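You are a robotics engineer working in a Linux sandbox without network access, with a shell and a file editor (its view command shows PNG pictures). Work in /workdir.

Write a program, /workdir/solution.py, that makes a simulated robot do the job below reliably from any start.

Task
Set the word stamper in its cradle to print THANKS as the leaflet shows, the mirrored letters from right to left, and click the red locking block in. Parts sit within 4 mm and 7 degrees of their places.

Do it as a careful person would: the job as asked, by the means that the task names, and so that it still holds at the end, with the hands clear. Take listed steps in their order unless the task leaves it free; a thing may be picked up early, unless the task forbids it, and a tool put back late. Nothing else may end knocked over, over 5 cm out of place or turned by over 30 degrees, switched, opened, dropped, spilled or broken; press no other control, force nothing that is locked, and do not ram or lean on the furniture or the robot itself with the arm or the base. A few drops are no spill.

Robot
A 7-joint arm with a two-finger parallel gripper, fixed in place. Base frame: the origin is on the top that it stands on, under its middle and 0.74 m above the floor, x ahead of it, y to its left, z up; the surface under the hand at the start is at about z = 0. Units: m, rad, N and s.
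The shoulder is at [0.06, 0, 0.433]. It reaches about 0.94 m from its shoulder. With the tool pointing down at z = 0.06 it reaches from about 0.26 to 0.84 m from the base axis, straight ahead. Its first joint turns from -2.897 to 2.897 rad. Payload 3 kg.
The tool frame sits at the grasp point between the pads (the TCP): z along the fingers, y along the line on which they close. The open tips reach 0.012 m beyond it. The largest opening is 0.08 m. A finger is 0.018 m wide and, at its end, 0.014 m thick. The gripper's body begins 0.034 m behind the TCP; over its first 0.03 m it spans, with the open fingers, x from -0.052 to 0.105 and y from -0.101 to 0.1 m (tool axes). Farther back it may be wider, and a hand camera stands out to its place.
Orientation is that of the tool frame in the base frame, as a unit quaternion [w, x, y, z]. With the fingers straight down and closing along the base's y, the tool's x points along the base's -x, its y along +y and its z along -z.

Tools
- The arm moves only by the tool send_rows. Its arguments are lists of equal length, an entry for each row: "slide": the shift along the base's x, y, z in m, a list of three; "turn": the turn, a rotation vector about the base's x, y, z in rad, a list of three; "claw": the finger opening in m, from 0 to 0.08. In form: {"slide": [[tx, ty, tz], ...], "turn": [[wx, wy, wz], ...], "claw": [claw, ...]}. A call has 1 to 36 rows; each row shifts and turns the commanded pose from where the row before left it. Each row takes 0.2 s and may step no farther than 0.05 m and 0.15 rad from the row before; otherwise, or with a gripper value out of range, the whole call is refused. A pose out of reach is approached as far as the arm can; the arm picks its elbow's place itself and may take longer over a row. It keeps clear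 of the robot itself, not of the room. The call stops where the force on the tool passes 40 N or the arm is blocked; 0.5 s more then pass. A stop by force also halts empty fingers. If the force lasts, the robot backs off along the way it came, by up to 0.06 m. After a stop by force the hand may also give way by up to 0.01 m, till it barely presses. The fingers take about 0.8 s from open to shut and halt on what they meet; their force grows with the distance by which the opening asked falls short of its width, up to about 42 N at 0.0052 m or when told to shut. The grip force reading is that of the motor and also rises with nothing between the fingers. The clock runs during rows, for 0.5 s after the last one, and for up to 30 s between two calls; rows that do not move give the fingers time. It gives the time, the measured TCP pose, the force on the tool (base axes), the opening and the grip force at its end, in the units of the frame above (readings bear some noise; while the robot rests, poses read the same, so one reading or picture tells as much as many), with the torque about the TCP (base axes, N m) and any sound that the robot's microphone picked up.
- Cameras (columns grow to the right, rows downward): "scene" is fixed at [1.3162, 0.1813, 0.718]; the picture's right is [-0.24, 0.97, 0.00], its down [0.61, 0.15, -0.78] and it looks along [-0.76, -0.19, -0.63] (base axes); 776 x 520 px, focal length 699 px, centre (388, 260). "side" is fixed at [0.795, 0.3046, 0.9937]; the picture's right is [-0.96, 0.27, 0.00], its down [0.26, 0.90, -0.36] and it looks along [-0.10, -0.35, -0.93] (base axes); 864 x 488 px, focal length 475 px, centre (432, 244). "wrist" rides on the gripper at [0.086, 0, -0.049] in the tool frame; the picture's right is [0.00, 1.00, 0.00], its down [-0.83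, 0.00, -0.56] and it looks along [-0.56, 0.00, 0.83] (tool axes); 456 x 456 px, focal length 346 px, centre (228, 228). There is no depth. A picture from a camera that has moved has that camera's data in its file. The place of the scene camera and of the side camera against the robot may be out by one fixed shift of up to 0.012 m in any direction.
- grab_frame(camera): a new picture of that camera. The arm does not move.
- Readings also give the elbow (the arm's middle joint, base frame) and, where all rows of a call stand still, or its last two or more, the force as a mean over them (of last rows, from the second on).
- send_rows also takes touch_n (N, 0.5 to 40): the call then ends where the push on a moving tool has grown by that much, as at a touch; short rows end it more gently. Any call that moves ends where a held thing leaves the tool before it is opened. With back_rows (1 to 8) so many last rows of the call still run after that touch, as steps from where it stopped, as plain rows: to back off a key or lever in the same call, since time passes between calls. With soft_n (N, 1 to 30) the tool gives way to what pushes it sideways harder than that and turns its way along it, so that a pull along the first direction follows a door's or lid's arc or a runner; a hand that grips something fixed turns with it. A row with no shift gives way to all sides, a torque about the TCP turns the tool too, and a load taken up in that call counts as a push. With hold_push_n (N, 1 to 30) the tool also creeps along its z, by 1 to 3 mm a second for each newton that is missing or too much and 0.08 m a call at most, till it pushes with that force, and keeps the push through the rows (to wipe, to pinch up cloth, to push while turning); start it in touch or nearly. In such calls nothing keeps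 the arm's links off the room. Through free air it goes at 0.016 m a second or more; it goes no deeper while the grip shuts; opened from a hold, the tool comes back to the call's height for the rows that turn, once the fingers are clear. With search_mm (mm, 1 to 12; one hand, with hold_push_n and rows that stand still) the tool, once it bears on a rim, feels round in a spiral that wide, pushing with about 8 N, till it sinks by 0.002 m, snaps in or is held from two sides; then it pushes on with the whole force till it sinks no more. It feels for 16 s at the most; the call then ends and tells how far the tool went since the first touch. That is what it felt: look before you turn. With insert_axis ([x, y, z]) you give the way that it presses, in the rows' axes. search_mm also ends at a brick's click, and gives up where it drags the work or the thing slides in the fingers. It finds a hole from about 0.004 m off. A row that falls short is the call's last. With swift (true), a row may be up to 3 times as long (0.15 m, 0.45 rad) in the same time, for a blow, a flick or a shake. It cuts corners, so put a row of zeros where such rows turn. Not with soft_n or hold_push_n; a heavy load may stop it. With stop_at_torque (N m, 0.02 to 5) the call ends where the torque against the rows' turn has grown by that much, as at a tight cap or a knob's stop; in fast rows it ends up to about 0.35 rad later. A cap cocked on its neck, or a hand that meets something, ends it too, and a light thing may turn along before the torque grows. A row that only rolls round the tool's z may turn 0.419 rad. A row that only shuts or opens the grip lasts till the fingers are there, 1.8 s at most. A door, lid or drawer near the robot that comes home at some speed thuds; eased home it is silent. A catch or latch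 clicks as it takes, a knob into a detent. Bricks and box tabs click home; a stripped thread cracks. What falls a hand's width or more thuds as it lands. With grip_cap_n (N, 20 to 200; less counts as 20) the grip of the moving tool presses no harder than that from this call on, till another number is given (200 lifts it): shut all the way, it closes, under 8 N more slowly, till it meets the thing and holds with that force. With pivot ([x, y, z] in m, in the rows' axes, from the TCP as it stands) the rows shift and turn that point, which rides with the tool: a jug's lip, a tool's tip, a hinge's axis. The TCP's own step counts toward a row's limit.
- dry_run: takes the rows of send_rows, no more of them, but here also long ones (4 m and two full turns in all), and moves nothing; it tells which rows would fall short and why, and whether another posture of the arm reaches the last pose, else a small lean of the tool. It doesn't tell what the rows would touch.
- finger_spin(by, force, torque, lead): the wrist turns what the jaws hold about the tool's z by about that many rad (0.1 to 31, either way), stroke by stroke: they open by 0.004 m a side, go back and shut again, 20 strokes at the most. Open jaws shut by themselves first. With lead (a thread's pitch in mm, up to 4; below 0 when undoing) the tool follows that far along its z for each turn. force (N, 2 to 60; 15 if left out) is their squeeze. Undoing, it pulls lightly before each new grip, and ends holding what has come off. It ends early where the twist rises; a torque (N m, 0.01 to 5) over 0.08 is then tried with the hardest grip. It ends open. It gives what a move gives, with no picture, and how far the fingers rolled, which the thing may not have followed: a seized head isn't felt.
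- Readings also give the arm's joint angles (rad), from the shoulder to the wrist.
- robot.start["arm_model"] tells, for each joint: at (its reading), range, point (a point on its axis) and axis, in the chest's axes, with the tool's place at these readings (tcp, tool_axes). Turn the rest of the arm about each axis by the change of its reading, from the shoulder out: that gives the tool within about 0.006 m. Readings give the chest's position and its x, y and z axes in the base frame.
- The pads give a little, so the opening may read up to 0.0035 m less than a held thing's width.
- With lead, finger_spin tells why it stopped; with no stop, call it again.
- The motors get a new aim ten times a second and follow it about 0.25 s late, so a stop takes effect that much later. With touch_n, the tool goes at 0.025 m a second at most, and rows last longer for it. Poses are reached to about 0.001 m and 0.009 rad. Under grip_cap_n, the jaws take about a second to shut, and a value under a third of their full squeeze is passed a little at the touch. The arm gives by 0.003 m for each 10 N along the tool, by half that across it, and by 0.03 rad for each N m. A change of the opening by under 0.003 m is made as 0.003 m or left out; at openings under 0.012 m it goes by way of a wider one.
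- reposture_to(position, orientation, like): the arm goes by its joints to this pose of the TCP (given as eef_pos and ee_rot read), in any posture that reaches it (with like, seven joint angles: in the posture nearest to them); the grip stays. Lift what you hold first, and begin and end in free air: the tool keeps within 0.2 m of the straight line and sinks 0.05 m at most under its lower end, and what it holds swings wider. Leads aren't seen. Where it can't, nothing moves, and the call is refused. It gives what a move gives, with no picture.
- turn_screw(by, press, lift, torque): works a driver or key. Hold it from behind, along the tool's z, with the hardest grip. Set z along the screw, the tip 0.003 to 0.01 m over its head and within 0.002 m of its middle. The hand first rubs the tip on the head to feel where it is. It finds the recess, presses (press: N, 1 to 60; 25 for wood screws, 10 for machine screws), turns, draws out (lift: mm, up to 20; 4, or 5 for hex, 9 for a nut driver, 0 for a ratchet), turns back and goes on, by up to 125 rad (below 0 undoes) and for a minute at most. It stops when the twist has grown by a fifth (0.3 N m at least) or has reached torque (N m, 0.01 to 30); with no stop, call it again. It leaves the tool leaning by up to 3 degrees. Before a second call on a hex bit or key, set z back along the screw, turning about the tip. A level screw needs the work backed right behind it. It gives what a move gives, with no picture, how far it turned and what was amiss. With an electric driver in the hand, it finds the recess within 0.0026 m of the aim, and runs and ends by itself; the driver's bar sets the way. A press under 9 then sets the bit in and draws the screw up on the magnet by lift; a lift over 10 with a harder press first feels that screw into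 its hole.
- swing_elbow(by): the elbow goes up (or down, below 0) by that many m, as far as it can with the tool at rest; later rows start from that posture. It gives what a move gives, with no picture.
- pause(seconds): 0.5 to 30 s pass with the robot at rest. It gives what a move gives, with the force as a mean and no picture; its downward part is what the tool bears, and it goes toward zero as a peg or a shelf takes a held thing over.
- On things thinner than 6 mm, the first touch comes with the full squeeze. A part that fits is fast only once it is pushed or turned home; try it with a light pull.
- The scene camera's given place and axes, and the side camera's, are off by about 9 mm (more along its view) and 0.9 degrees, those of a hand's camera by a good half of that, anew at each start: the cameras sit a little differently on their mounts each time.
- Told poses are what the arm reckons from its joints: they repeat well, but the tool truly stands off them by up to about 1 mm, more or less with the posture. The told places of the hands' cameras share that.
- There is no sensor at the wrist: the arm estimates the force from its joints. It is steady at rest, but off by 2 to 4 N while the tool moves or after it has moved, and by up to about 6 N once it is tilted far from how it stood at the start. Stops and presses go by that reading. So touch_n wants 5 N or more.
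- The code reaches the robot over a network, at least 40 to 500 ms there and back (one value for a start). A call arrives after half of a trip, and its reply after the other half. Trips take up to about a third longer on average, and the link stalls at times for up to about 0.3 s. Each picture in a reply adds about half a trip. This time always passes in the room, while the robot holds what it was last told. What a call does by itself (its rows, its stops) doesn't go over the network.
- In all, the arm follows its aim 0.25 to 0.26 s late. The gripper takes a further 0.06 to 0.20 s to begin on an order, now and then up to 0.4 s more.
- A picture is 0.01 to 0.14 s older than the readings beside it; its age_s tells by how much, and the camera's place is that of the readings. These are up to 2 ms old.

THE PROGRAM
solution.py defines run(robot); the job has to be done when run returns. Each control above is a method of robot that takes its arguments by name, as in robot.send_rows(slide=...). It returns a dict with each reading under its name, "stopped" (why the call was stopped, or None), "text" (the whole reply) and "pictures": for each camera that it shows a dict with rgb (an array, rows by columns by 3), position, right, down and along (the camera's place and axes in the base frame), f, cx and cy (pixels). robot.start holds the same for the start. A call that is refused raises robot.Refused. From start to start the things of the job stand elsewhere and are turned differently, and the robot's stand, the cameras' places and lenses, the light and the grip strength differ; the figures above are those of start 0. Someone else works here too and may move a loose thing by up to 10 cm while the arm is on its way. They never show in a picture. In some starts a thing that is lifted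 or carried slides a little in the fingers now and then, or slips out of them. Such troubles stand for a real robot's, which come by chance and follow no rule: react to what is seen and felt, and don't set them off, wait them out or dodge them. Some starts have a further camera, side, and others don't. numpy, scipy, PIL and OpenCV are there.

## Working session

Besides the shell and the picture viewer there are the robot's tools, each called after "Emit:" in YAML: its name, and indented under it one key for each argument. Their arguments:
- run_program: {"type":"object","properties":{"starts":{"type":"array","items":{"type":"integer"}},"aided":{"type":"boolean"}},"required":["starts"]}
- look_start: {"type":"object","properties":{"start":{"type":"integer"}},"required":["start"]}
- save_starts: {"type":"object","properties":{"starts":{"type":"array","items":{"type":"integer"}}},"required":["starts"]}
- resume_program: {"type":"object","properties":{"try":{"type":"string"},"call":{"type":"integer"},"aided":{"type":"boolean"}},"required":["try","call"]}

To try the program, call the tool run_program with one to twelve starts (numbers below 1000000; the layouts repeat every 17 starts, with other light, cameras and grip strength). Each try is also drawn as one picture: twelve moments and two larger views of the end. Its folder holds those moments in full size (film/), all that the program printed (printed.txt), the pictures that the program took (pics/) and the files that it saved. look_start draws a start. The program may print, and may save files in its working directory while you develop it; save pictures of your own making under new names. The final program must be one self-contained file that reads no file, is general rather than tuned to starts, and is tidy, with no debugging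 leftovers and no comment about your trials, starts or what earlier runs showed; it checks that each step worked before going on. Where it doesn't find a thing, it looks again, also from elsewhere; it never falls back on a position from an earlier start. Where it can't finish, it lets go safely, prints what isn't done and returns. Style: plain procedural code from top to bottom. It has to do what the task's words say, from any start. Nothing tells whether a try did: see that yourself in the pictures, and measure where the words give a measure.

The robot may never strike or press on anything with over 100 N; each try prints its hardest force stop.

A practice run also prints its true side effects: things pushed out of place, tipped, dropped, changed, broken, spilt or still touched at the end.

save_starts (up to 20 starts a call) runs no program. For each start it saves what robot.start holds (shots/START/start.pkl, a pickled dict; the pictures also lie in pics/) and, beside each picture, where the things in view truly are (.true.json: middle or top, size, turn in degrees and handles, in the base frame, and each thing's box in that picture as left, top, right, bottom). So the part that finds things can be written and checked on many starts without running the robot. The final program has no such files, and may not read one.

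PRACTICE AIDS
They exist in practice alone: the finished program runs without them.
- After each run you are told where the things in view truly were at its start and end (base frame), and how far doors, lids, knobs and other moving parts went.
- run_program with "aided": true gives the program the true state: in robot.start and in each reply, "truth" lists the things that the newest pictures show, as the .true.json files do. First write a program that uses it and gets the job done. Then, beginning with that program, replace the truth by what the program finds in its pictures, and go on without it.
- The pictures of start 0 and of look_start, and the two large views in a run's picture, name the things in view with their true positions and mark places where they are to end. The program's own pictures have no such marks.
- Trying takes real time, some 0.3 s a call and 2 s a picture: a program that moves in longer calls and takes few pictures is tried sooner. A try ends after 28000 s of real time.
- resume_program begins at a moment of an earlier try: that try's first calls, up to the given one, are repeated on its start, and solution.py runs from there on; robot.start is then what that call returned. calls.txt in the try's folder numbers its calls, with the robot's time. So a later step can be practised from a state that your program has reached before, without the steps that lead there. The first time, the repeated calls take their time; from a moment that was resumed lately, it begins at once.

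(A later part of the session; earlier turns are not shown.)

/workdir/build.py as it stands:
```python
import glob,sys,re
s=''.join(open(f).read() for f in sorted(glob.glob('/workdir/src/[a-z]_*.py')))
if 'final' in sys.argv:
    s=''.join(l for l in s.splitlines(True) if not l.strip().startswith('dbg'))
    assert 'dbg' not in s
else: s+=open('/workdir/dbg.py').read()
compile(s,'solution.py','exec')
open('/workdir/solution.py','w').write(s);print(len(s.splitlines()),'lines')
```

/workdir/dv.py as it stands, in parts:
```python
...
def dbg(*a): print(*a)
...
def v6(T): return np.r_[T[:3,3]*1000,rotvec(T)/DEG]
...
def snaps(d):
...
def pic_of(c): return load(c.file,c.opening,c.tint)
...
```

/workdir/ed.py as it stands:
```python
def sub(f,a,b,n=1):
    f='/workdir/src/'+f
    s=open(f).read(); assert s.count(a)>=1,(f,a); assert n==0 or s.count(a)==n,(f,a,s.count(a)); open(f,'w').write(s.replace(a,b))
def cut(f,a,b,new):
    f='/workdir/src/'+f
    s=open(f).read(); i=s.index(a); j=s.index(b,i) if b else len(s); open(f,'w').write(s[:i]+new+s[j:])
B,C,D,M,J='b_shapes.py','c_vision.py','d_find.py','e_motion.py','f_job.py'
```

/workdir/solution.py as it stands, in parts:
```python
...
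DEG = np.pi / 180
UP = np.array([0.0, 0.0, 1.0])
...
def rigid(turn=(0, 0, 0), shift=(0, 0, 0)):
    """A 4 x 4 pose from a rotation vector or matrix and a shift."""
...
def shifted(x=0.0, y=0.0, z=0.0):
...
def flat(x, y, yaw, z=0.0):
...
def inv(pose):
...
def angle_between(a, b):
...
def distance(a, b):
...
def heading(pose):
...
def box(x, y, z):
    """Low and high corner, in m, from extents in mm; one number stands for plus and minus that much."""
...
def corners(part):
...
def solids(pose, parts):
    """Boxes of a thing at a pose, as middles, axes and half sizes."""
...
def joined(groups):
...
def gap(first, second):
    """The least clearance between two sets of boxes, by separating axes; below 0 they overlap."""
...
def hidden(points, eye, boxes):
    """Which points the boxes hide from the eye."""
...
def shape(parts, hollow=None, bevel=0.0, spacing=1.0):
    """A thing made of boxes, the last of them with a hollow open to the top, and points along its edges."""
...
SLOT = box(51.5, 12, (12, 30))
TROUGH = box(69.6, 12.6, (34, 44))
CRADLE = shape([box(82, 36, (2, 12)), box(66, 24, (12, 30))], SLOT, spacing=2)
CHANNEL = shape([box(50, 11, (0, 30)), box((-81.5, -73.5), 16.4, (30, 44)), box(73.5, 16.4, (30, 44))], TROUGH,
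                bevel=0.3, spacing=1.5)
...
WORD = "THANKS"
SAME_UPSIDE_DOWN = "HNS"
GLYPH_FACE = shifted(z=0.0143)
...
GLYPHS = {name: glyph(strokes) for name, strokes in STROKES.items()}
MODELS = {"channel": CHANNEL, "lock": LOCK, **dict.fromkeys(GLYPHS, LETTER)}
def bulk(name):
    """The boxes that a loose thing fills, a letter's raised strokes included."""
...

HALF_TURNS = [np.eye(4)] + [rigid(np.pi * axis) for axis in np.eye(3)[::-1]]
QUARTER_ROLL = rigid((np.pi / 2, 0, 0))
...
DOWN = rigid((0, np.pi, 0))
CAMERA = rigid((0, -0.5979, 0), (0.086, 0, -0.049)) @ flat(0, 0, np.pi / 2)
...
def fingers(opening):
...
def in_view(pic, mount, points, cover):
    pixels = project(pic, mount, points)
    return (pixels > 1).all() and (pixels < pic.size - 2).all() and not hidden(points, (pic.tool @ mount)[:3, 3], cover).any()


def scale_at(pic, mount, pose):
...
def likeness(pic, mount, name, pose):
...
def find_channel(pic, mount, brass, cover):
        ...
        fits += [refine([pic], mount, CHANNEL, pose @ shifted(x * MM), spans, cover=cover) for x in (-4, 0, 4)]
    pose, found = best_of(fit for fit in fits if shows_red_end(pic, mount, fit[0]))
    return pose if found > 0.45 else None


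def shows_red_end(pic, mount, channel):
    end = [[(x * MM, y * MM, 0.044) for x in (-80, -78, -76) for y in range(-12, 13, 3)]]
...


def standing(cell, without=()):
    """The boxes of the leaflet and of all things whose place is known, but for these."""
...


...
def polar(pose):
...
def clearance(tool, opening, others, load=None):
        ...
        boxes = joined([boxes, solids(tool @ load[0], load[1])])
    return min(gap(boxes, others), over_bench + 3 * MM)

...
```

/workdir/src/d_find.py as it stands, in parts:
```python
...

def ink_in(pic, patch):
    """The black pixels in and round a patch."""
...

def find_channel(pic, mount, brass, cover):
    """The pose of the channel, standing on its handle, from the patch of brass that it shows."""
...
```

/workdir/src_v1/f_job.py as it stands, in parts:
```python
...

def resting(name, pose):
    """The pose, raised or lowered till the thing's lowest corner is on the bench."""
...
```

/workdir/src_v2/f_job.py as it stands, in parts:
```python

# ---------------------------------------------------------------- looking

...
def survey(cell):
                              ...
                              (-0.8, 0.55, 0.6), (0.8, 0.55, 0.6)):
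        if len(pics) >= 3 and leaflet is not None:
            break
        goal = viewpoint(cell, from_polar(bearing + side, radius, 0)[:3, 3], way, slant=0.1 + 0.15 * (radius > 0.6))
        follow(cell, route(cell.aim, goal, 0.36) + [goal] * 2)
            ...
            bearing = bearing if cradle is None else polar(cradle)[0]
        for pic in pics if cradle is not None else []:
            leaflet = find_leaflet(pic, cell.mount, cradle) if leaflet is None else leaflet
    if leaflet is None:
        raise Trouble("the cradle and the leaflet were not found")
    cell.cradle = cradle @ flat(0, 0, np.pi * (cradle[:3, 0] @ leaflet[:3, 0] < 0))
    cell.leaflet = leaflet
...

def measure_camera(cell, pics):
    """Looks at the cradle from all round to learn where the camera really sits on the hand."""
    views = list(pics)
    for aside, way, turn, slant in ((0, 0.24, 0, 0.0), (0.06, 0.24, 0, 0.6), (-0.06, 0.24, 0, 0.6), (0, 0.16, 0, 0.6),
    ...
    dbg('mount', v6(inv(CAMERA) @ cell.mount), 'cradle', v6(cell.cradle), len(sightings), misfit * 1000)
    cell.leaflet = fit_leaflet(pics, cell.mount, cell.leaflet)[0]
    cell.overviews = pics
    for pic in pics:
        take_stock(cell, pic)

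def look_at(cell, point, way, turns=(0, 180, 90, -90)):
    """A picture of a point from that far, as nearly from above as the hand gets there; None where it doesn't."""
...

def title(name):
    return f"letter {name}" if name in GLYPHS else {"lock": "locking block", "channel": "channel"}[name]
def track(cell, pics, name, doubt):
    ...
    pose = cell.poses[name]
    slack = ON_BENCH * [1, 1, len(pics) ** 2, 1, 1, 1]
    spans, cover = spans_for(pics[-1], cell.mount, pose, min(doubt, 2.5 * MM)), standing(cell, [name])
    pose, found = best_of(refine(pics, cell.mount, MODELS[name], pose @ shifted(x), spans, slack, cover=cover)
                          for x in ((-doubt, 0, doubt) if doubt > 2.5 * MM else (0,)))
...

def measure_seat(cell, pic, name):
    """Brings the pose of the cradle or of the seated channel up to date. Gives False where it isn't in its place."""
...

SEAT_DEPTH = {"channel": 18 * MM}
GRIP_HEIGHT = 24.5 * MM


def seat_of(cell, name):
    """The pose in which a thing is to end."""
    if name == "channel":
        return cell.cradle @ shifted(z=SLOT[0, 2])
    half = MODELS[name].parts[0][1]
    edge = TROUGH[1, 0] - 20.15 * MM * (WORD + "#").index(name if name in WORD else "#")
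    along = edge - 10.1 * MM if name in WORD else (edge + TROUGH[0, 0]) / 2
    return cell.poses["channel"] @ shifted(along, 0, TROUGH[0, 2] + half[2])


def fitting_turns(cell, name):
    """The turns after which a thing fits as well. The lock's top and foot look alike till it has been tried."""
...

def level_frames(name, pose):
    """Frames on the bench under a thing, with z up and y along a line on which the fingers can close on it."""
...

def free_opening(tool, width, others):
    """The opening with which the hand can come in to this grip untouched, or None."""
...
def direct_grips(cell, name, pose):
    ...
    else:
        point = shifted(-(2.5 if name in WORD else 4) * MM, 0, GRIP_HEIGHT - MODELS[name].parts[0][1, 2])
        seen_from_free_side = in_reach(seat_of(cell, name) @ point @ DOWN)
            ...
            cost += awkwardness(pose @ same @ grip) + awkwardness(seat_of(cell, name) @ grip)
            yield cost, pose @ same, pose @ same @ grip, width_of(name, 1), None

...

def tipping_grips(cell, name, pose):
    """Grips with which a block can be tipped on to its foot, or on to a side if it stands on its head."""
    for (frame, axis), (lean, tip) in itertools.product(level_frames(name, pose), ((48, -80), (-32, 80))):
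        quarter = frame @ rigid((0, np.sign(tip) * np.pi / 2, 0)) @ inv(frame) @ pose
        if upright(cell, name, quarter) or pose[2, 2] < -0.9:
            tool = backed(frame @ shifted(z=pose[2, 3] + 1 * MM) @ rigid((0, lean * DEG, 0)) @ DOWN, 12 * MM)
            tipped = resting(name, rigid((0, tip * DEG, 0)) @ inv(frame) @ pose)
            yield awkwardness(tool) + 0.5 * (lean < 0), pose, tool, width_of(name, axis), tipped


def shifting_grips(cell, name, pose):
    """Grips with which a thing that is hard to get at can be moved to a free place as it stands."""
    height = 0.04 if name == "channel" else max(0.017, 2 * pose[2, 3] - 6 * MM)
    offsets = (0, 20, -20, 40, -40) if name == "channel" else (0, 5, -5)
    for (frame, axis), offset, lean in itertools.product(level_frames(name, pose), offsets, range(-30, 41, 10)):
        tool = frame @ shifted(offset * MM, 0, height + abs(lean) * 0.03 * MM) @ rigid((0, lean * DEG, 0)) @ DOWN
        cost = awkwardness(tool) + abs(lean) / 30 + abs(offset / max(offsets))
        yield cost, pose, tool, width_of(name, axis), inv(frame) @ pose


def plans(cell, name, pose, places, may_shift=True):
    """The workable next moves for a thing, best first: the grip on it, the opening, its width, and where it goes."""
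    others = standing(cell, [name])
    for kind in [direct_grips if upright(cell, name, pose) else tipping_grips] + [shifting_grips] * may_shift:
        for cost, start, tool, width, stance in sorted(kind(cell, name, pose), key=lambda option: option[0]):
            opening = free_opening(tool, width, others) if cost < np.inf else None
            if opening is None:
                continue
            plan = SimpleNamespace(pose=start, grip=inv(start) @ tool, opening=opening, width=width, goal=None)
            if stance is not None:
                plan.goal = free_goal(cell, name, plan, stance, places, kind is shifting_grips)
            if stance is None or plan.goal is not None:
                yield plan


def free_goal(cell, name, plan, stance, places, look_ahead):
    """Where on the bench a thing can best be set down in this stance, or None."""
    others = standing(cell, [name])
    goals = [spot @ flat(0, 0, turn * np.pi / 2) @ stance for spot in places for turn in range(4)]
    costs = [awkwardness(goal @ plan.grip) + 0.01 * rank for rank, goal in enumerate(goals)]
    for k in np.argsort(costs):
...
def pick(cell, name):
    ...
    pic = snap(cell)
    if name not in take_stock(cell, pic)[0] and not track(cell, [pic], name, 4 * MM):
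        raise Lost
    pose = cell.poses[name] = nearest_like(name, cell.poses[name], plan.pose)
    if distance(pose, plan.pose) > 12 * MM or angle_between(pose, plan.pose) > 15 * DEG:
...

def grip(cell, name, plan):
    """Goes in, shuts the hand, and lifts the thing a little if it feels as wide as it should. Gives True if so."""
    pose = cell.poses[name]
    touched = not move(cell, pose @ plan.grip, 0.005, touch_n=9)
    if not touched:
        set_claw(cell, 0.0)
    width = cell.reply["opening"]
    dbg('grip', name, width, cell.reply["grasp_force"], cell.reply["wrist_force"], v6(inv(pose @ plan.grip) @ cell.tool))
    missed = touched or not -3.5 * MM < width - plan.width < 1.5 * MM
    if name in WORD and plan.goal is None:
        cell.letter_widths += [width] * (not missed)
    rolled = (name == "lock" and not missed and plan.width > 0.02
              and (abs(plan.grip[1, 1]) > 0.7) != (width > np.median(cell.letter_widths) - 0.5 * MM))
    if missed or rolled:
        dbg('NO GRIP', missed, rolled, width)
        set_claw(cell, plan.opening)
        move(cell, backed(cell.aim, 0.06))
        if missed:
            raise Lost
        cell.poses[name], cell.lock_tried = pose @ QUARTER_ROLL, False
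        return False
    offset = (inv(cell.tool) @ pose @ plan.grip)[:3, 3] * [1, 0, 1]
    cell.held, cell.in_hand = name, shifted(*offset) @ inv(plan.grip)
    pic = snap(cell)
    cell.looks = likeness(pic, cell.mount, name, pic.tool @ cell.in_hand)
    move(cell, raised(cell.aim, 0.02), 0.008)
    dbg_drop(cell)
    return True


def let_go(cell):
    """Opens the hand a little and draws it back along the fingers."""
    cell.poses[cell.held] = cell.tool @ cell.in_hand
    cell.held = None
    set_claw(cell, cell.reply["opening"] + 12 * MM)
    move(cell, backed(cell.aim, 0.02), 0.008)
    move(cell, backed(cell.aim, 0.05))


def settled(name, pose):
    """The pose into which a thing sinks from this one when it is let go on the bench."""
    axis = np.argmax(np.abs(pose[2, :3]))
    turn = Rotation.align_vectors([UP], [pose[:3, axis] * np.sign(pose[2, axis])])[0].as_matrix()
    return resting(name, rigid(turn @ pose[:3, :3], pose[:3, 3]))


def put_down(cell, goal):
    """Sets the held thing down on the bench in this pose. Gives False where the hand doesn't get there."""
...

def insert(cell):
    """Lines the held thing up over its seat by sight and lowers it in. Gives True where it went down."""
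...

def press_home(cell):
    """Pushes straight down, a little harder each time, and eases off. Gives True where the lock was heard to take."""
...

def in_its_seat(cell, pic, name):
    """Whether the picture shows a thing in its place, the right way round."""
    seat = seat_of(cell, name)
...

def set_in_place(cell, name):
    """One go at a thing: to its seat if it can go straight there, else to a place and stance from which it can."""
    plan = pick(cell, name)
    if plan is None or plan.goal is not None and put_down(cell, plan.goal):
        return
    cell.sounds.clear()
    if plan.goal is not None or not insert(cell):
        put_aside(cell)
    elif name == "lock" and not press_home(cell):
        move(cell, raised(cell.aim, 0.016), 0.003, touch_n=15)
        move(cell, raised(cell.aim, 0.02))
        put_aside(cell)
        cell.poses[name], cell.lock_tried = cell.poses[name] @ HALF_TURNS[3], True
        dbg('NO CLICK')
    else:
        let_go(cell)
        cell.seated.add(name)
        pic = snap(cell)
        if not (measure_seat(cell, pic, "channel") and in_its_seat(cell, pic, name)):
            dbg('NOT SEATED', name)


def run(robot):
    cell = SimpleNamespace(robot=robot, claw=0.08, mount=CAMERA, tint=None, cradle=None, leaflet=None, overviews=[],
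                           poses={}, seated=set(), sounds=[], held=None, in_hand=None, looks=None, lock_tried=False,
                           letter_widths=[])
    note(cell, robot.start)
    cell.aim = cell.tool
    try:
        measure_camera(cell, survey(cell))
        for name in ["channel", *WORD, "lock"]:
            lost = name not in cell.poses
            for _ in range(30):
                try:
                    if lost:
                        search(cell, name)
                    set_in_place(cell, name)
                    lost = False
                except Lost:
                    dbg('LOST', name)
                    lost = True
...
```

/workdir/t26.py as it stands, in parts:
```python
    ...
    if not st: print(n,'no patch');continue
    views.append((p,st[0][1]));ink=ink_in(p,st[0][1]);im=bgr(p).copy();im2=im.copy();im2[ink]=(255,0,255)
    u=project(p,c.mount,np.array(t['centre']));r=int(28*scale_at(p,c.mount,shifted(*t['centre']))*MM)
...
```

View /workdir/v/f.png

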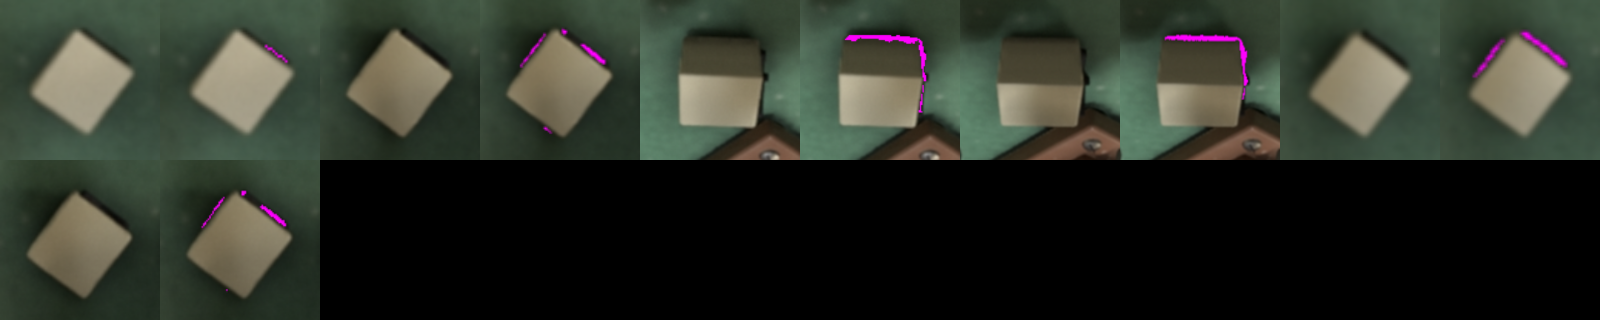

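```bash
cd /workdir; python - <<'E'
from ed import *
cut(D,'def ink_in','def find_channel','''def inked(pics, mount, pose, cover):
    """The contrast on what would be a letter's face at this pose, from 0 to 1; middling where no picture shows it."""
    face = apply(pose, [(x * MM, y * MM, LETTER.parts[0][1, 2]) for x in range(-7, 8) for y in range(-9, 10)])
    contrasts = []
    for pic in pics:
        sight = (pic.tool @ mount)[:3, 3] - face.mean(0)
        if sight @ pose[:3, 2] > 0.3 * np.linalg.norm(sight) and in_view(pic, mount, face, cover):
            dark, light = np.percentile(sample(pic.grey, project(pic, mount, face[None])), (15, 90))
            contrasts.append(1 - dark / (light + 1))
    return np.mean(contrasts or [0.35])


def find_fallen(views, mount, name, cover):
    """The pose of a letter that lies on a side or on its head, from (picture, patch) pairs, or None."""
    pics = [pic for pic, _ in views]
    guesses = [pose for pic, patch in views for pose, found in block_fits(pic, mount, name, patch, cover) if found > 0.4]
    fits = [refine(pics, mount, LETTER, guess, (4, 3, 2, 2), cover=cover) for guess in guesses]
    pose, score = best_of((pose @ turn, found + inked(pics, mount, pose @ turn, cover)) for pose, found in fits
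                          for turn in HALF_TURNS if found > 0.45 and (pose @ turn)[2, 2] < 0.5)
    dbg('fallen', name, len(views), round(score, 2), pose is not None and (v6(pose), pose[:3, 2], inked(pics, mount, pose, cover)))
    return pose if score > 0.85 else None


''')
E
sed -i 's/;ink=ink_in(p,st\[0\]\[1\])/;ink=st[0][1]/' t26.py; python t26.py 013_start5:K:66,67,68,69,70,71;  python t26.py 013_start5:H:33,34,35
```

```text
fallen K 1 1.22 (array([ 512.03,  283.45,   10.  , -125.1 ,    4.66,  125.1 ]), array([-1.  ,  0.07,  0.  ]), np.float64(0.35))
fallen K 1 1.1 (array([512.61, 282.55,  10.  ,   2.21,  89.98,  -2.21]), array([ 1.  , -0.05, -0.  ]), np.float64(0.35))
fallen K 1 1.11 (array([ 512.16,  283.99,   10.01, -124.7 ,    5.47,  124.7 ]), array([-1.  ,  0.09, -0.  ]), np.float64(0.35))
fallen K 1 1.06 (array([511.71, 284.41,  10.  ,   3.91,  89.94,  -3.91]), array([ 1.  , -0.09, -0.  ]), np.float64(0.35))
fallen K 1 1.15 (array([513.13, 283.25,  10.  ,   1.59,  89.99,  -1.59]), array([ 1.  , -0.04,  0.  ]), np.float64(0.35))
fallen K 1 1.11 (array([512.84, 283.04,  10.  ,   3.48,  89.95,  -3.48]), array([ 1.  , -0.08, -0.  ]), np.float64(0.35))
[0.512, 0.283, 0.01] 175.0 90
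fallen K 6 0.98 (array([ 512.37,  283.72,   10.03, -123.14,    8.59,  123.13]), array([-0.99,  0.14, -0.  ]), np.float64(0.35))
fallen H 1 1.13 (array([510.36, 207.13,  10.  , -75.5 ,  65.05,  75.5 ]), array([-0.15,  0.99,  0.  ]), np.float64(0.35))
fallen H 1 1.63 (array([509.78, 209.57,  10.01,  75.37, -65.15,  75.37]), array([ 0.14, -0.99, -0.  ]), np.float64(0.7941233544535071))
fallen H 1 1.44 (array([509.87, 209.56,  10.03,  74.88, -65.49,  74.88]), array([ 0.13, -0.99,  0.  ]), np.float64(0.8432114117012635))
[0.511, 0.205, 0.01] -82.0 90
fallen H 3 1.48 (array([510.2 , 207.62,  10.02,  74.98, -65.42,  74.98]), array([ 0.14, -0.99,  0.  ]), np.float64(0.8528947116171379))
```

```bash
cd /workdir; python - <<'E'
from ed import *
sub(B,'''def resting(name, pose):''','''def body(name):
    """The box by which a thing is held."""
    return CHANNEL.parts[-1] if name == "channel" else bulk(name)[0]


def squared(name, pose, direction):
    """The pose, turned about the thing's body till the nearest of its axes lies along the direction."""
    axis = max([*pose[:3, :3].T, *-pose[:3, :3].T], key=lambda axis: axis @ direction)
    middle = apply(pose, body(name).mean(0))
    return rigid(Rotation.align_vectors([direction], [axis])[0].as_matrix(), middle) @ shifted(*-middle) @ pose


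def resting(name, pose):''')
sub(B,'''HALF_TURNS = [''','''def settled(name, pose):
    """The pose into which a thing sinks from this one when it is let go on the bench."""
    return resting(name, squared(name, pose, UP))


HALF_TURNS = [''')
sub(M,'return min(gap(boxes, others), over_bench + 3 * MM)','return min(gap(boxes, others), 4 * (over_bench - 1.2 * MM))')

sub(J,'''        for pic in pics if cradle is not None else []:
            leaflet = find_leaflet(pic, cell.mount, cradle) if leaflet is None else leaflet
''','''        if cradle is not None and len(pics) >= 3:
            leaflet = find_leaflet(pics, cell.mount, cradle)
        if leaflet is not None:
            cell.cradle, cell.leaflet = cradle @ flat(0, 0, np.pi * (cradle[:3, 0] @ leaflet[:3, 0] < 0)), leaflet
            return pics
''')
sub(J,'''        if len(pics) >= 3 and leaflet is not None:
            break
''','')
cut(J,'    if leaflet is None:\n        raise Trouble','\n\ndef measure_camera','''    raise Trouble("the cradle and the leaflet were not found")
''')
sub(J,'''    cell.leaflet = fit_leaflet(pics, cell.mount, cell.leaflet)[0]
    cell.overviews = pics
''','''    leaflet = find_leaflet(pics, cell.mount, cell.cradle)
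    cell.leaflet, cell.overviews = cell.leaflet if leaflet is None else leaflet, pics
''')
cut(J,'def look_at','def title','''def look_at(cell, point, way, turns=(0, 180, 90, -90), slants=(0.15, 0.35, 0.6, -0.1)):
    """A picture of a point from that far, from the first of these sides that the hand gets to; else None."""
    for slant, turn in itertools.product(slants, turns):
        if travel(cell, viewpoint(cell, point, way, turn * DEG, slant)):
            return snap(cell)
    return None


def examine(cell, name, place):
    """Looks closely at a place from all sides. Gives True where the thing is found there, standing or fallen over."""
    views = []
    for turn in (0, -90, 90, 180):
        pic = look_at(cell, place, 0.17, [turn], (0.6, 0.35, 0.85))
        seen, strays = take_stock(cell, pic) if pic else ((), [])
        if name in seen or any(np.linalg.norm(cell.poses[other][:3, 3] - place) < 0.015 for other in seen):
            return name in seen
        views += [(pic, patch) for where, patch in strays if np.linalg.norm(where - place) < 0.025][:1]
    pose = find_fallen(views, cell.mount, name, standing(cell, [name])) if name in GLYPHS else None
    if pose is not None:
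        cell.poses[name] = pose
    return pose is not None


def search(cell, name):
    """Looks for a loose thing, first round where it last was, then all over the bench, and closely at what may be it."""
    move(cell, raised(cell.aim, max(0.0, 0.16 - cell.aim[2, 3])), 0.02)
    set_claw(cell, 0.08)
    views = []
    if name in cell.poses:
        last = cell.poses[name][:3, 3]
        views += [(last, 0.3, (0, 180)), (last, 0.3, (90, 180)), (last, 0.42, (0,))]
    views += [(from_polar(polar(cell.cradle)[0] + side, radius, 0)[:3, 3], 0.42, (0,)) for side, radius in (
        (0, 0.3), (-0.35, 0.5), (-0.25, 0.75), (0, 0.75), (0.25, 0.75), (0.35, 0.5), (0, 0.55), (0.7, 0.35), (-0.7, 0.35))]
    examined = []
    for view in views:
        pic = look_at(cell, *view)
        seen, strays = take_stock(cell, pic) if pic else ((), [])
        dbg('search', name, view[0], seen, [place for place, _ in strays])
        if name in seen:
            return
        for place in sorted((place for place, _ in strays), key=lambda place: np.linalg.norm(place - view[0]))[:3]:
            known = examined + [pose[:3, 3] for other, pose in cell.poses.items() if other != name]
            if all(np.linalg.norm(place - other) > 0.018 for other in known):
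                examined.append(place)
                if examine(cell, name, place):
                    return
    raise Trouble(f"the {title(name)} was not found")


''')
sub(J,'''    slack = ON_BENCH * [1, 1, len(pics) ** 2, 1, 1, 1]
''','')
sub(J,'pose @ shifted(x), spans, slack, cover=cover)','pose @ shifted(x), spans, cover=cover)')
cut(J,'def measure_seat','# ------','''def measure_cradle(cell, pic):
    """Brings the cradle's pose up to date. Gives False where it is in sight but not in its place."""
    cover = [solids(cell.poses[name], bulk(name)) for name in cell.seated]
    cover += [solids(pic.tool @ cell.in_hand, bulk(cell.held))] if cell.held else []
    slack = np.array([2 * MM, 2 * MM, 0.05 * MM, 0.001, 0.001, 0.01])
    pose, found = refine([pic], cell.mount, CRADLE, cell.cradle, (6, 4, 3, 2, 2), slack, cover=joined(cover))
    dbg('seat cradle', round(found, 2), v6(inv(cell.cradle) @ pose))
    if found > 0.45:
        cell.cradle = pose
    return found > 0.45 or found == 0


def measure_channel(cell, pic):
    """Brings the poses of the seated channel and all in it up to date. Gives False where it isn't in its place."""
    cover = [standing(cell, cell.poses.keys() - (cell.seated - {"channel"}))]
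    cover = joined(cover + ([solids(pic.tool @ cell.in_hand, bulk(cell.held))] if cell.held else []))
    before, seat = cell.poses["channel"], seat_of(cell, "channel")
    local = inv(seat) @ before
    end_in_view = in_view(pic, cell.mount, apply(before, corners(box((-84, -78), 14, (44, 44)))), cover)
    slack = np.array([(3 if end_in_view else 0.1) * MM, 3 * MM, 0.5 * MM, 0.004, 0.002, 0.03])
    fits = []
    for guess in [flat(*local[:2, 3], heading(local))] + [shifted(x * MM) for x in (0, -1.5, 1.5, -3, 3)] * end_in_view:
        if best_of(fits)[1] < 0.75:
            fits.append(refine([pic], cell.mount, CHANNEL, seat @ guess, (6, 4, 3, 2, 2), slack, seat[:3, :3], cover))
    pose, found = best_of(fits)
    dbg('seat channel', round(found, 2), end_in_view, v6(inv(before) @ pose))
    for name in cell.seated if found > 0.45 else ():
        cell.poses[name] = pose @ inv(before) @ cell.poses[name]
    return found > 0.45


def in_its_seat(cell, pic, name):
    """Whether a picture from above shows a thing in its place, the right way round."""
    seat = seat_of(cell, name)
    if name == "channel":
        pose, right = cell.poses[name], shows_red(pic, cell.mount, cell.poses[name], RED_END)
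    elif name == "lock":
        pose, right = seat, shows_red(pic, cell.mount, seat, box(5, 8, (11.5, 11.5)))
    else:
        score, read, pose = read_face(pic, cell.mount, seat @ GLYPH_FACE, 5, GLYPHS)
        right = read == name and score > 0.65
        dbg('   check', name, read, round(score, 2), v6(inv(seat) @ pose)[:2])
    dbg('   seated', name, right, v6(inv(seat) @ pose)) if name not in WORD else 0
    return right and distance(pose, seat) < 3.6 * MM and angle_between(pose, seat) < 6 * DEG


def review(cell):
    """Looks the stamper over. What isn't seen in its seat, from any of three sides, no longer counts as seated."""
    set_claw(cell, 0.08)
    doubtful = set(cell.seated)
    for turns in ((180, 0), (0, 90), (90, -90)):
        pic = look_at(cell, apply(cell.cradle, (0, 0, 0.05)), 0.19, turns) if doubtful else None
        if pic and measure_cradle(cell, pic) and measure_channel(cell, pic):
            doubtful = {name for name in doubtful if not in_its_seat(cell, pic, name)}
    dbg('NOT SEATED', doubtful) if doubtful else 0
    cell.seated -= doubtful


''')
cut(D,'def shows_red_end','def standing','''def shows_red(pic, mount, pose, face):
    """Whether most of a level face of a thing at this pose is red in the picture."""
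    points = np.stack(np.meshgrid(*np.linspace(*face, 5).T), -1).reshape(1, -1, 3)
    return np.mean(sample(pic.redness, project(pic, mount, apply(pose, points))) > 0.85) > 0.3


''')
sub(D,'shows_red_end(pic, mount, fit[0])','shows_red(pic, mount, fit[0], RED_END)')
sub(B,'CRADLE = shape(','RED_END = box((-80, -76), 12, (44, 44))\nCRADLE = shape(')

cut(J,'SEAT_DEPTH','def fitting_turns','''GRIP_HEIGHT = 24.5 * MM


def seat_of(cell, name):
    """The pose in which a thing is to end."""
    if name == "channel":
        return cell.cradle @ shifted(z=SLOT[0, 2])
    along = 59 - 20.05 * WORD.index(name) if name in WORD else -60.1
    return cell.poses["channel"] @ shifted(along * MM, 0, TROUGH[0, 2] - body(name)[0, 2])


''')
cut(J,'def level_frames','def free_opening','''def closing_frames(name, pose):
    """Frames in a thing's body, with y along a line on which the fingers can close on it and z up; and its width."""
    low, high = body(name)
    for axis, side in itertools.product([1] if name == "channel" else range(3), (-1, 1)):
        across = side * pose[:3, axis]
        if abs(across[2]) < 0.6:
            level = np.cross(across, UP) / np.linalg.norm(across[:2])
            axes = np.stack([level, across, np.cross(level, across)], 1)
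            yield rigid(axes, apply(pose, (low + high) / 2)), high[axis] - low[axis]


''')
sub(J,'GRIP_HEIGHT - MODELS[name].parts[0][1, 2])','GRIP_HEIGHT + body(name)[0, 2])')
sub(J,'pose @ same @ grip, width_of(name, 1), None','pose @ same @ grip, 2 * body(name)[1, 1], None')
cut(J,'def tipping_grips','def free_goal','''def tipping_grips(cell, name, pose):
    """Grips with which a block can be tipped on to its foot, or on to a side if it stands on its head."""
    for (frame, width), (lean, tip) in itertools.product(closing_frames(name, pose), ((48, -80), (-32, 80))):
        quarter = frame @ rigid((0, np.sign(tip) * np.pi / 2, 0)) @ inv(frame) @ pose
        if upright(cell, name, quarter) or pose[2, 2] < -0.9:
            tool = backed(raised(frame, 1 * MM) @ rigid((0, lean * DEG, 0)) @ DOWN, 12 * MM)
            tipped = resting(name, rigid((0, tip * DEG, 0)) @ inv(frame) @ pose)
            yield awkwardness(tool) + 0.5 * (lean < 0), pose, tool, width, tipped


def shifting_grips(cell, name, pose):
    """Grips with which a thing that is hard to get at can be moved to a free place, to rest there as it does now."""
    if name == "channel":
        offsets, depths, rolls = (0, 20, -20, 40, -40), [3], (0, 12, -12, 20, -20, 26, -26, 32, -32)
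    else:
        offsets, depths, rolls = (0, 5, -5), (8, 11, 15), [0]
    for (frame, width), offset, depth, roll, lean in itertools.product(
            closing_frames(name, pose), offsets, depths, np.array(rolls) * DEG, np.arange(-40, 51, 10) * DEG):
        tool = backed(frame @ rigid((roll, 0, 0), (offset * MM, 0, 0)) @ rigid((0, lean, 0)) @ DOWN, depth * MM)
        cost = awkwardness(tool) + 2 * abs(lean) + 8 * abs(roll) + abs(offset / max(offsets)) + depth / 5
        stance = settled(name, inv(flat(*frame[:2, 3], heading(frame))) @ pose) if cost < np.inf else None
        yield cost, pose, tool, width * np.cos(roll) + 14 * MM * abs(np.sin(roll)), stance


def plans(cell, name, pose, places, may_shift=True):
    """The workable next moves for a thing, best first: the grip on it, the opening, its width, and where it goes."""
    others, rest = standing(cell, [name]), settled(name, pose)
    on_bench = distance(pose, rest) < 3 * MM and angle_between(pose, rest) < 6 * DEG
    for kind in [direct_grips if upright(cell, name, pose) else tipping_grips] * int(on_bench) + [shifting_grips] * may_shift:
        for cost, start, tool, width, stance in sorted(kind(cell, name, pose), key=lambda option: option[0]):
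            opening = free_opening(tool, width, others) if cost < np.inf else None
            if opening is None:
                continue
            plan = SimpleNamespace(pose=start, grip=inv(start) @ tool, opening=opening, width=width, goal=None,
                                   shifts=kind is shifting_grips)
            if stance is not None:
                plan.goal = free_goal(cell, name, plan, stance, places, plan.shifts)
            if stance is None or plan.goal is not None:
                yield plan


''')
sub(J,'''    if name not in take_stock(cell, pic)[0] and not track(cell, [pic], name, 4 * MM):
        raise Lost
''','''    if name not in take_stock(cell, pic)[0]:
        if not track(cell, [pic], name, 4 * MM):
            raise Lost
        if name in WORD and plan.goal is None and read_face(pic, cell.mount, cell.poses[name] @ GLYPH_FACE, 1, [name])[0] < 0.55:
            raise Lost
''')
cut(J,'def grip(','def put_down','''def grip(cell, name, plan):
    """Goes in, shuts the hand, and lifts the thing a little if it feels as wide as it should. Gives True if so."""
    pose = cell.poses[name]
    touched = not move(cell, pose @ plan.grip, 0.005, touch_n=9)
    if not touched:
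        set_claw(cell, 0.0)
    width = cell.reply["opening"]
    dbg('grip', name, width, cell.reply["grasp_force"], cell.reply["wrist_force"], v6(inv(pose @ plan.grip) @ cell.tool))
    missed = touched or not -3.5 * MM < width - plan.width < 1.5 * MM
    rolled = (name == "lock" and not plan.shifts and plan.width > 0.02
              and (abs(plan.grip[1, 1]) > 0.7) != (width > LOCK_WIDER_THAN))
    if missed or rolled:
        dbg('NO GRIP', missed, rolled, width)
        set_claw(cell, plan.opening)
        move(cell, backed(cell.aim, 0.06))
        if missed:
            raise Lost
        cell.poses[name], cell.lock_tried = pose @ QUARTER_ROLL, False
        return False
    offset = (inv(cell.tool) @ pose @ plan.grip)[:3, 3] * [1, 0, 1]
    learn_hold(cell, name, shifted(*offset) @ inv(plan.grip))
    move(cell, raised(cell.aim, 0.02), 0.008)
    dbg_drop(cell)
    return True


def learn_hold(cell, name, in_hand):
    """Notes how the thing that was just gripped lies and looks in the hand.

    The jaws hold all things in their middle, so each grip tells where the camera sees that middle.
    """
    pic = snap(cell)
    slack = np.array([0.3 * MM, 0.8 * MM, 0.3 * MM, 0.002, 0.002, 0.01])
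    guesses = [in_hand, squared(name, in_hand, np.eye(3)[1])]
    fits = [refine([pic], cell.mount, MODELS[name], pic.tool @ guess, (4, 3, 2, 2), slack, pic.tool[:3, :3]) for guess in guesses]
    in_hand, (pose, found) = max(zip(guesses, fits), key=lambda entry: entry[1][1])
    if found > 0.5:
        cell.jaws_middle.append((inv(pic.tool) @ pose @ inv(in_hand))[1, 3])
    dbg('learn', name, [round(fit[1], 2) for fit in fits], np.array(cell.jaws_middle[-1:]) / MM)
    cell.held, cell.in_hand = name, shifted(y=np.median(cell.jaws_middle or [0])) @ in_hand
    cell.looks = likeness(pic, cell.mount, name, pic.tool @ cell.in_hand)


def let_go(cell):
    """Opens the hand a little and draws it back along the fingers."""
    cell.poses[cell.held] = cell.tool @ cell.in_hand
    cell.held = None
    set_claw(cell, cell.reply["opening"] + 12 * MM)
    move(cell, backed(cell.aim, 0.02), 0.008)
    move(cell, backed(cell.aim, 0.05))


''')
sub(J,'GRIP_HEIGHT = 24.5 * MM\n','GRIP_HEIGHT = 24.5 * MM\nLOCK_WIDER_THAN = 22.65 * MM\n')
cut(J,'def insert','def press_home','''AIMS = {"channel": [(0, 0), (0, 0), (-1.8, 0), (1.8, 0), (0, 1.2), (0, -1.2)],
        "lock": [(0.5, 0), (1.4, 0), (0.8, 0.9), (0.8, -0.9), (2.5, 0), (-0.4, 0)],
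        **dict.fromkeys(WORD, [(-4.5, 0), (-4.5, 0), (-6, 0.9), (-6, -0.9)])}


def insert(cell):
    """Lowers the held thing into its seat by sight, and slides a letter up to its neighbour. Gives True where it is in.

    It comes down well apart from the neighbour; where it bears on the rim, the next of its AIMS (mm) is tried.
    """
    name = cell.held
    measure, rim, apart = (measure_cradle, 18, 0) if name == "channel" else (measure_channel, 10, -4.5)

    def tool_at(along, across, height):
        return seat_of(cell, name) @ shifted(along * MM, across * MM, height * MM) @ inv(cell.in_hand)

    def in_sight():
        pic = snap(cell)
        return measure_hold(cell, pic) and measure(cell, pic)

    def above_seat():
        return (inv(seat_of(cell, name)) @ cell.tool @ cell.in_hand)[2, 3] / MM

    if not (travel(cell, tool_at(apart, 0, rim + 30)) and in_sight()):
        return False
    for along, across in AIMS[name]:
        move(cell, tool_at(min(apart, along), across, rim + 24), 0.008)
        if move(cell, tool_at(min(apart, along), across, rim + 5), 0.004, touch_n=8) and in_sight():
            line_up(cell, tool_at(along, across, rim + 2.5), (0.6, 0.45, 1.0))
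            move(cell, tool_at(along, across, 2), 0.002, touch_n=7)
            dbg('down', cell.reply["stopped"] is None, v6(inv(seat_of(cell, name)) @ cell.tool @ cell.in_hand), cell.reply["wrist_force"])
            if above_seat() < rim - 4:
                if name in WORD:
                    move(cell, shifted(*seat_of(cell, name)[:3, 0] * (0.8 - along) * MM) @ cell.aim, 0.0012, touch_n=6)
                move(cell, raised(cell.aim, -(above_seat() + 0.8) * MM), 0.001, touch_n=7)
                dbg('home', cell.reply["stopped"] is None, v6(inv(seat_of(cell, name)) @ cell.tool @ cell.in_hand), cell.reply["wrist_force"])
                if above_seat() < 3:
                    return True
        move(cell, raised(cell.aim, (rim + 30 - above_seat()) * MM), 0.005)
        if not in_sight():
            break
    return False


''')
cut(J,'def in_its_seat(cell, pic, name):\n    """Whether the picture shows','def set_in_place','')
cut(J,'def set_in_place',None,'''def set_in_place(cell, name):
    """One go at a thing: to its seat if it can go straight there, else to a place and stance from which it can."""
    plan = pick(cell, name)
    if plan is None or plan.goal is not None and put_down(cell, plan.goal):
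        return
    cell.sounds.clear()
    if plan.goal is not None:
        put_aside(cell)
    elif not insert(cell):
        put_aside(cell)
        review(cell)
    elif name == "lock" and not press_home(cell):
        move(cell, raised(cell.aim, 0.016), 0.003, touch_n=15)
        move(cell, raised(cell.aim, 0.02))
        put_aside(cell)
        cell.poses[name], cell.lock_tried = cell.poses[name] @ HALF_TURNS[3], True
        dbg('NO CLICK')
    else:
        let_go(cell)
        cell.seated.add(name)
        review(cell)


def assemble(cell):
    """Works on the first thing that is not in its seat, till all are."""
    lost = False
    for _ in range(120):
        name = next((name for name in ORDER if name not in cell.seated), None)
        if name is None:
            return
        try:
            if lost or name not in cell.poses:
                search(cell, name)
            set_in_place(cell, name)
            lost = False
        except Lost:
            dbg('LOST', name)
            lost = True
    raise Trouble("too many attempts")


def withdraw(cell):
    """Sets down what the hand still holds and takes the hand up, clear of the work."""
    try:
        if cell.held:
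            put_aside(cell)
    except Lost:
        pass
    move(cell, raised(cell.aim, max(0.0, 0.2 - cell.aim[2, 3])), 0.02)


def run(robot):
    cell = SimpleNamespace(robot=robot, claw=0.08, mount=CAMERA, tint=None, cradle=None, leaflet=None, overviews=[],
                           poses={}, seated=set(), sounds=[], held=None, in_hand=None, looks=None, jaws_middle=[],
                           lock_tried=False)
    note(cell, robot.start)
    cell.aim = cell.tool
    try:
        measure_camera(cell, survey(cell))
        assemble(cell)
        print("Done: the stamper is set to print", WORD, "and the locking block has clicked in.")
    except (Trouble, robot.Refused) as why:
        print(f"Not done, since {why}. Not in place:", ", ".join(title(name) for name in ORDER if name not in cell.seated))
    withdraw(cell)
    dbg('END', cell.reply["time"])
''')
sub(B,'SAME_UPSIDE_DOWN = ','ORDER = ["channel", *WORD, "lock"]\nSAME_UPSIDE_DOWN = ')
E
python build.py; python -m pyflakes solution.py 2>/dev/null | head; cat > t27.py <<'E'
import sys
from dv import *
exec(open('src/f_job.py').read())
S=snaps('runs/013_start10');c=S[max(S)];c.overviews=[pic_of(S[n]) for n in (1,2,3)];c.lock_tried=False
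for p in c.overviews: take_stock(c,p)
t=time.time();pl=spots(c,'channel')[:8]
for plan in itertools.islice(plans(c,'channel',c.poses['channel'],pl),5):
    tool=plan.pose@plan.grip;print(polar(tool),v6(plan.grip@inv(DOWN)),posture(tool).spare,plan.opening,polar(plan.goal@plan.grip),time.time()-t)
E
python t27.py
```

```text
1501 lines
[ 0.77  0.83  0.04  0.08 -0.34  1.8 ] [  -0.     -1.03   39.82    0.     31.26 -177.27] 0.0024770725824239115 0.049610199968337154 [ 0.91  0.62  0.04 -0.35  0.   -0.  ] 0.3502211570739746
[ 0.77  0.83  0.04  0.08 -0.34 -1.34] [-0.   -1.03 39.82 20.   -0.    0.  ] 0.0024978719910999647 0.049610199968337154 [0.9  0.62 0.04 0.   0.35 1.57] 0.390932559967041
[ 0.77  0.83  0.04 -0.09 -0.38  1.77] [ -0.52  -1.01  39.78 -15.3  -30.84 174.91] 0.006248937355332274 0.049610199968337154 [ 0.91  0.62  0.04 -0.35  0.18 -0.03] 0.43121838569641113
[ 0.79  0.83  0.04  0.07 -0.34  1.78] [ -20.     -1.03   39.82    0.     31.26 -177.27] 0.006852240673361765 0.049610199968337154 [ 0.91  0.64  0.04 -0.35  0.   -0.  ] 0.4715704917907715
[ 0.79  0.83  0.04  0.07 -0.34 -1.36] [-20.    -1.03  39.82  20.    -0.     0.  ] 0.006873462736678881 0.049610199968337154 [ 0.87  0.62  0.04 -0.01  0.35  1.6 ] 0.5119824409484863
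```

```bash
cd /workdir; python - <<'E'
from ed import *
sub(C,'''    pixels = project(pic, mount, points)
    return (pixels > 1).all() and (pixels < pic.size - 2).all() and not hidden(points, (pic.tool @ mount)[:3, 3], cover).any()
''','''    pixels = project(pic, mount, points)
    outside = (pixels < 1).any() or (pixels > pic.size - 2).any()
    return not (outside or hidden(points, (pic.tool @ mount)[:3, 3], cover).any())
''')
E
python build.py; python - <<'E'
import ast,builtins
src=open('/workdir/solution.py').read();t=ast.parse(src)
defs=set(dir(builtins))
for n in ast.walk(t):
    if isinstance(n,(ast.FunctionDef,ast.ClassDef)): defs.add(n.name)
    elif isinstance(n,ast.Name) and isinstance(n.ctx,ast.Store): defs.add(n.id)
    elif isinstance(n,ast.arg): defs.add(n.arg)
    elif isinstance(n,ast.alias): defs.add(n.asname or n.name)
    elif isinstance(n,ast.ExceptHandler): defs.add(n.name)
used={n.id for n in ast.walk(t) if isinstance(n,ast.Name) and isinstance(n.ctx,ast.Load)}
print('undefined',used-defs);print('unused',[n.name for n in t.body if isinstance(n,ast.FunctionDef) and n.name not in used])
E
cat > chk.py <<'E'
import ast,builtins
src=open('/workdir/solution.py').read();t=ast.parse(src)
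glob=set(dir(builtins))
def stores(n):
    s=set()
    for m in ast.walk(n):
        if isinstance(m,(ast.FunctionDef,ast.ClassDef)): s.add(m.name)
        elif isinstance(m,ast.Name) and isinstance(m.ctx,ast.Store): s.add(m.id)
        elif isinstance(m,ast.arg): s.add(m.arg)
        elif isinstance(m,ast.alias): s.add(m.asname or m.name)
        elif isinstance(m,ast.ExceptHandler) and m.name: s.add(m.name)
    return s
loads=lambda n:{m.id for m in ast.walk(n) if isinstance(m,ast.Name) and isinstance(m.ctx,ast.Load)}
for n in t.body: glob|={n.name} if isinstance(n,(ast.FunctionDef,ast.ClassDef)) else stores(n)
for n in t.body:
    if isinstance(n,ast.FunctionDef):
        if loads(n)-stores(n)-glob: print('undefined in',n.name,loads(n)-stores(n)-glob)
        if stores(n)-loads(n)-{n.name,'_'}: print('unused in',n.name,stores(n)-loads(n)-{n.name,'_'})
print('unused globals',glob-set(dir(builtins))-loads(t))
E
python chk.py
```

```text
1502 lines
undefined set()
unused ['run']
unused in blobs {'count'}
unused in shifting_grips {'cell'}
unused in dbg_drop {'cell'}
unused globals {'_LOG', 'time', 'run'}
```

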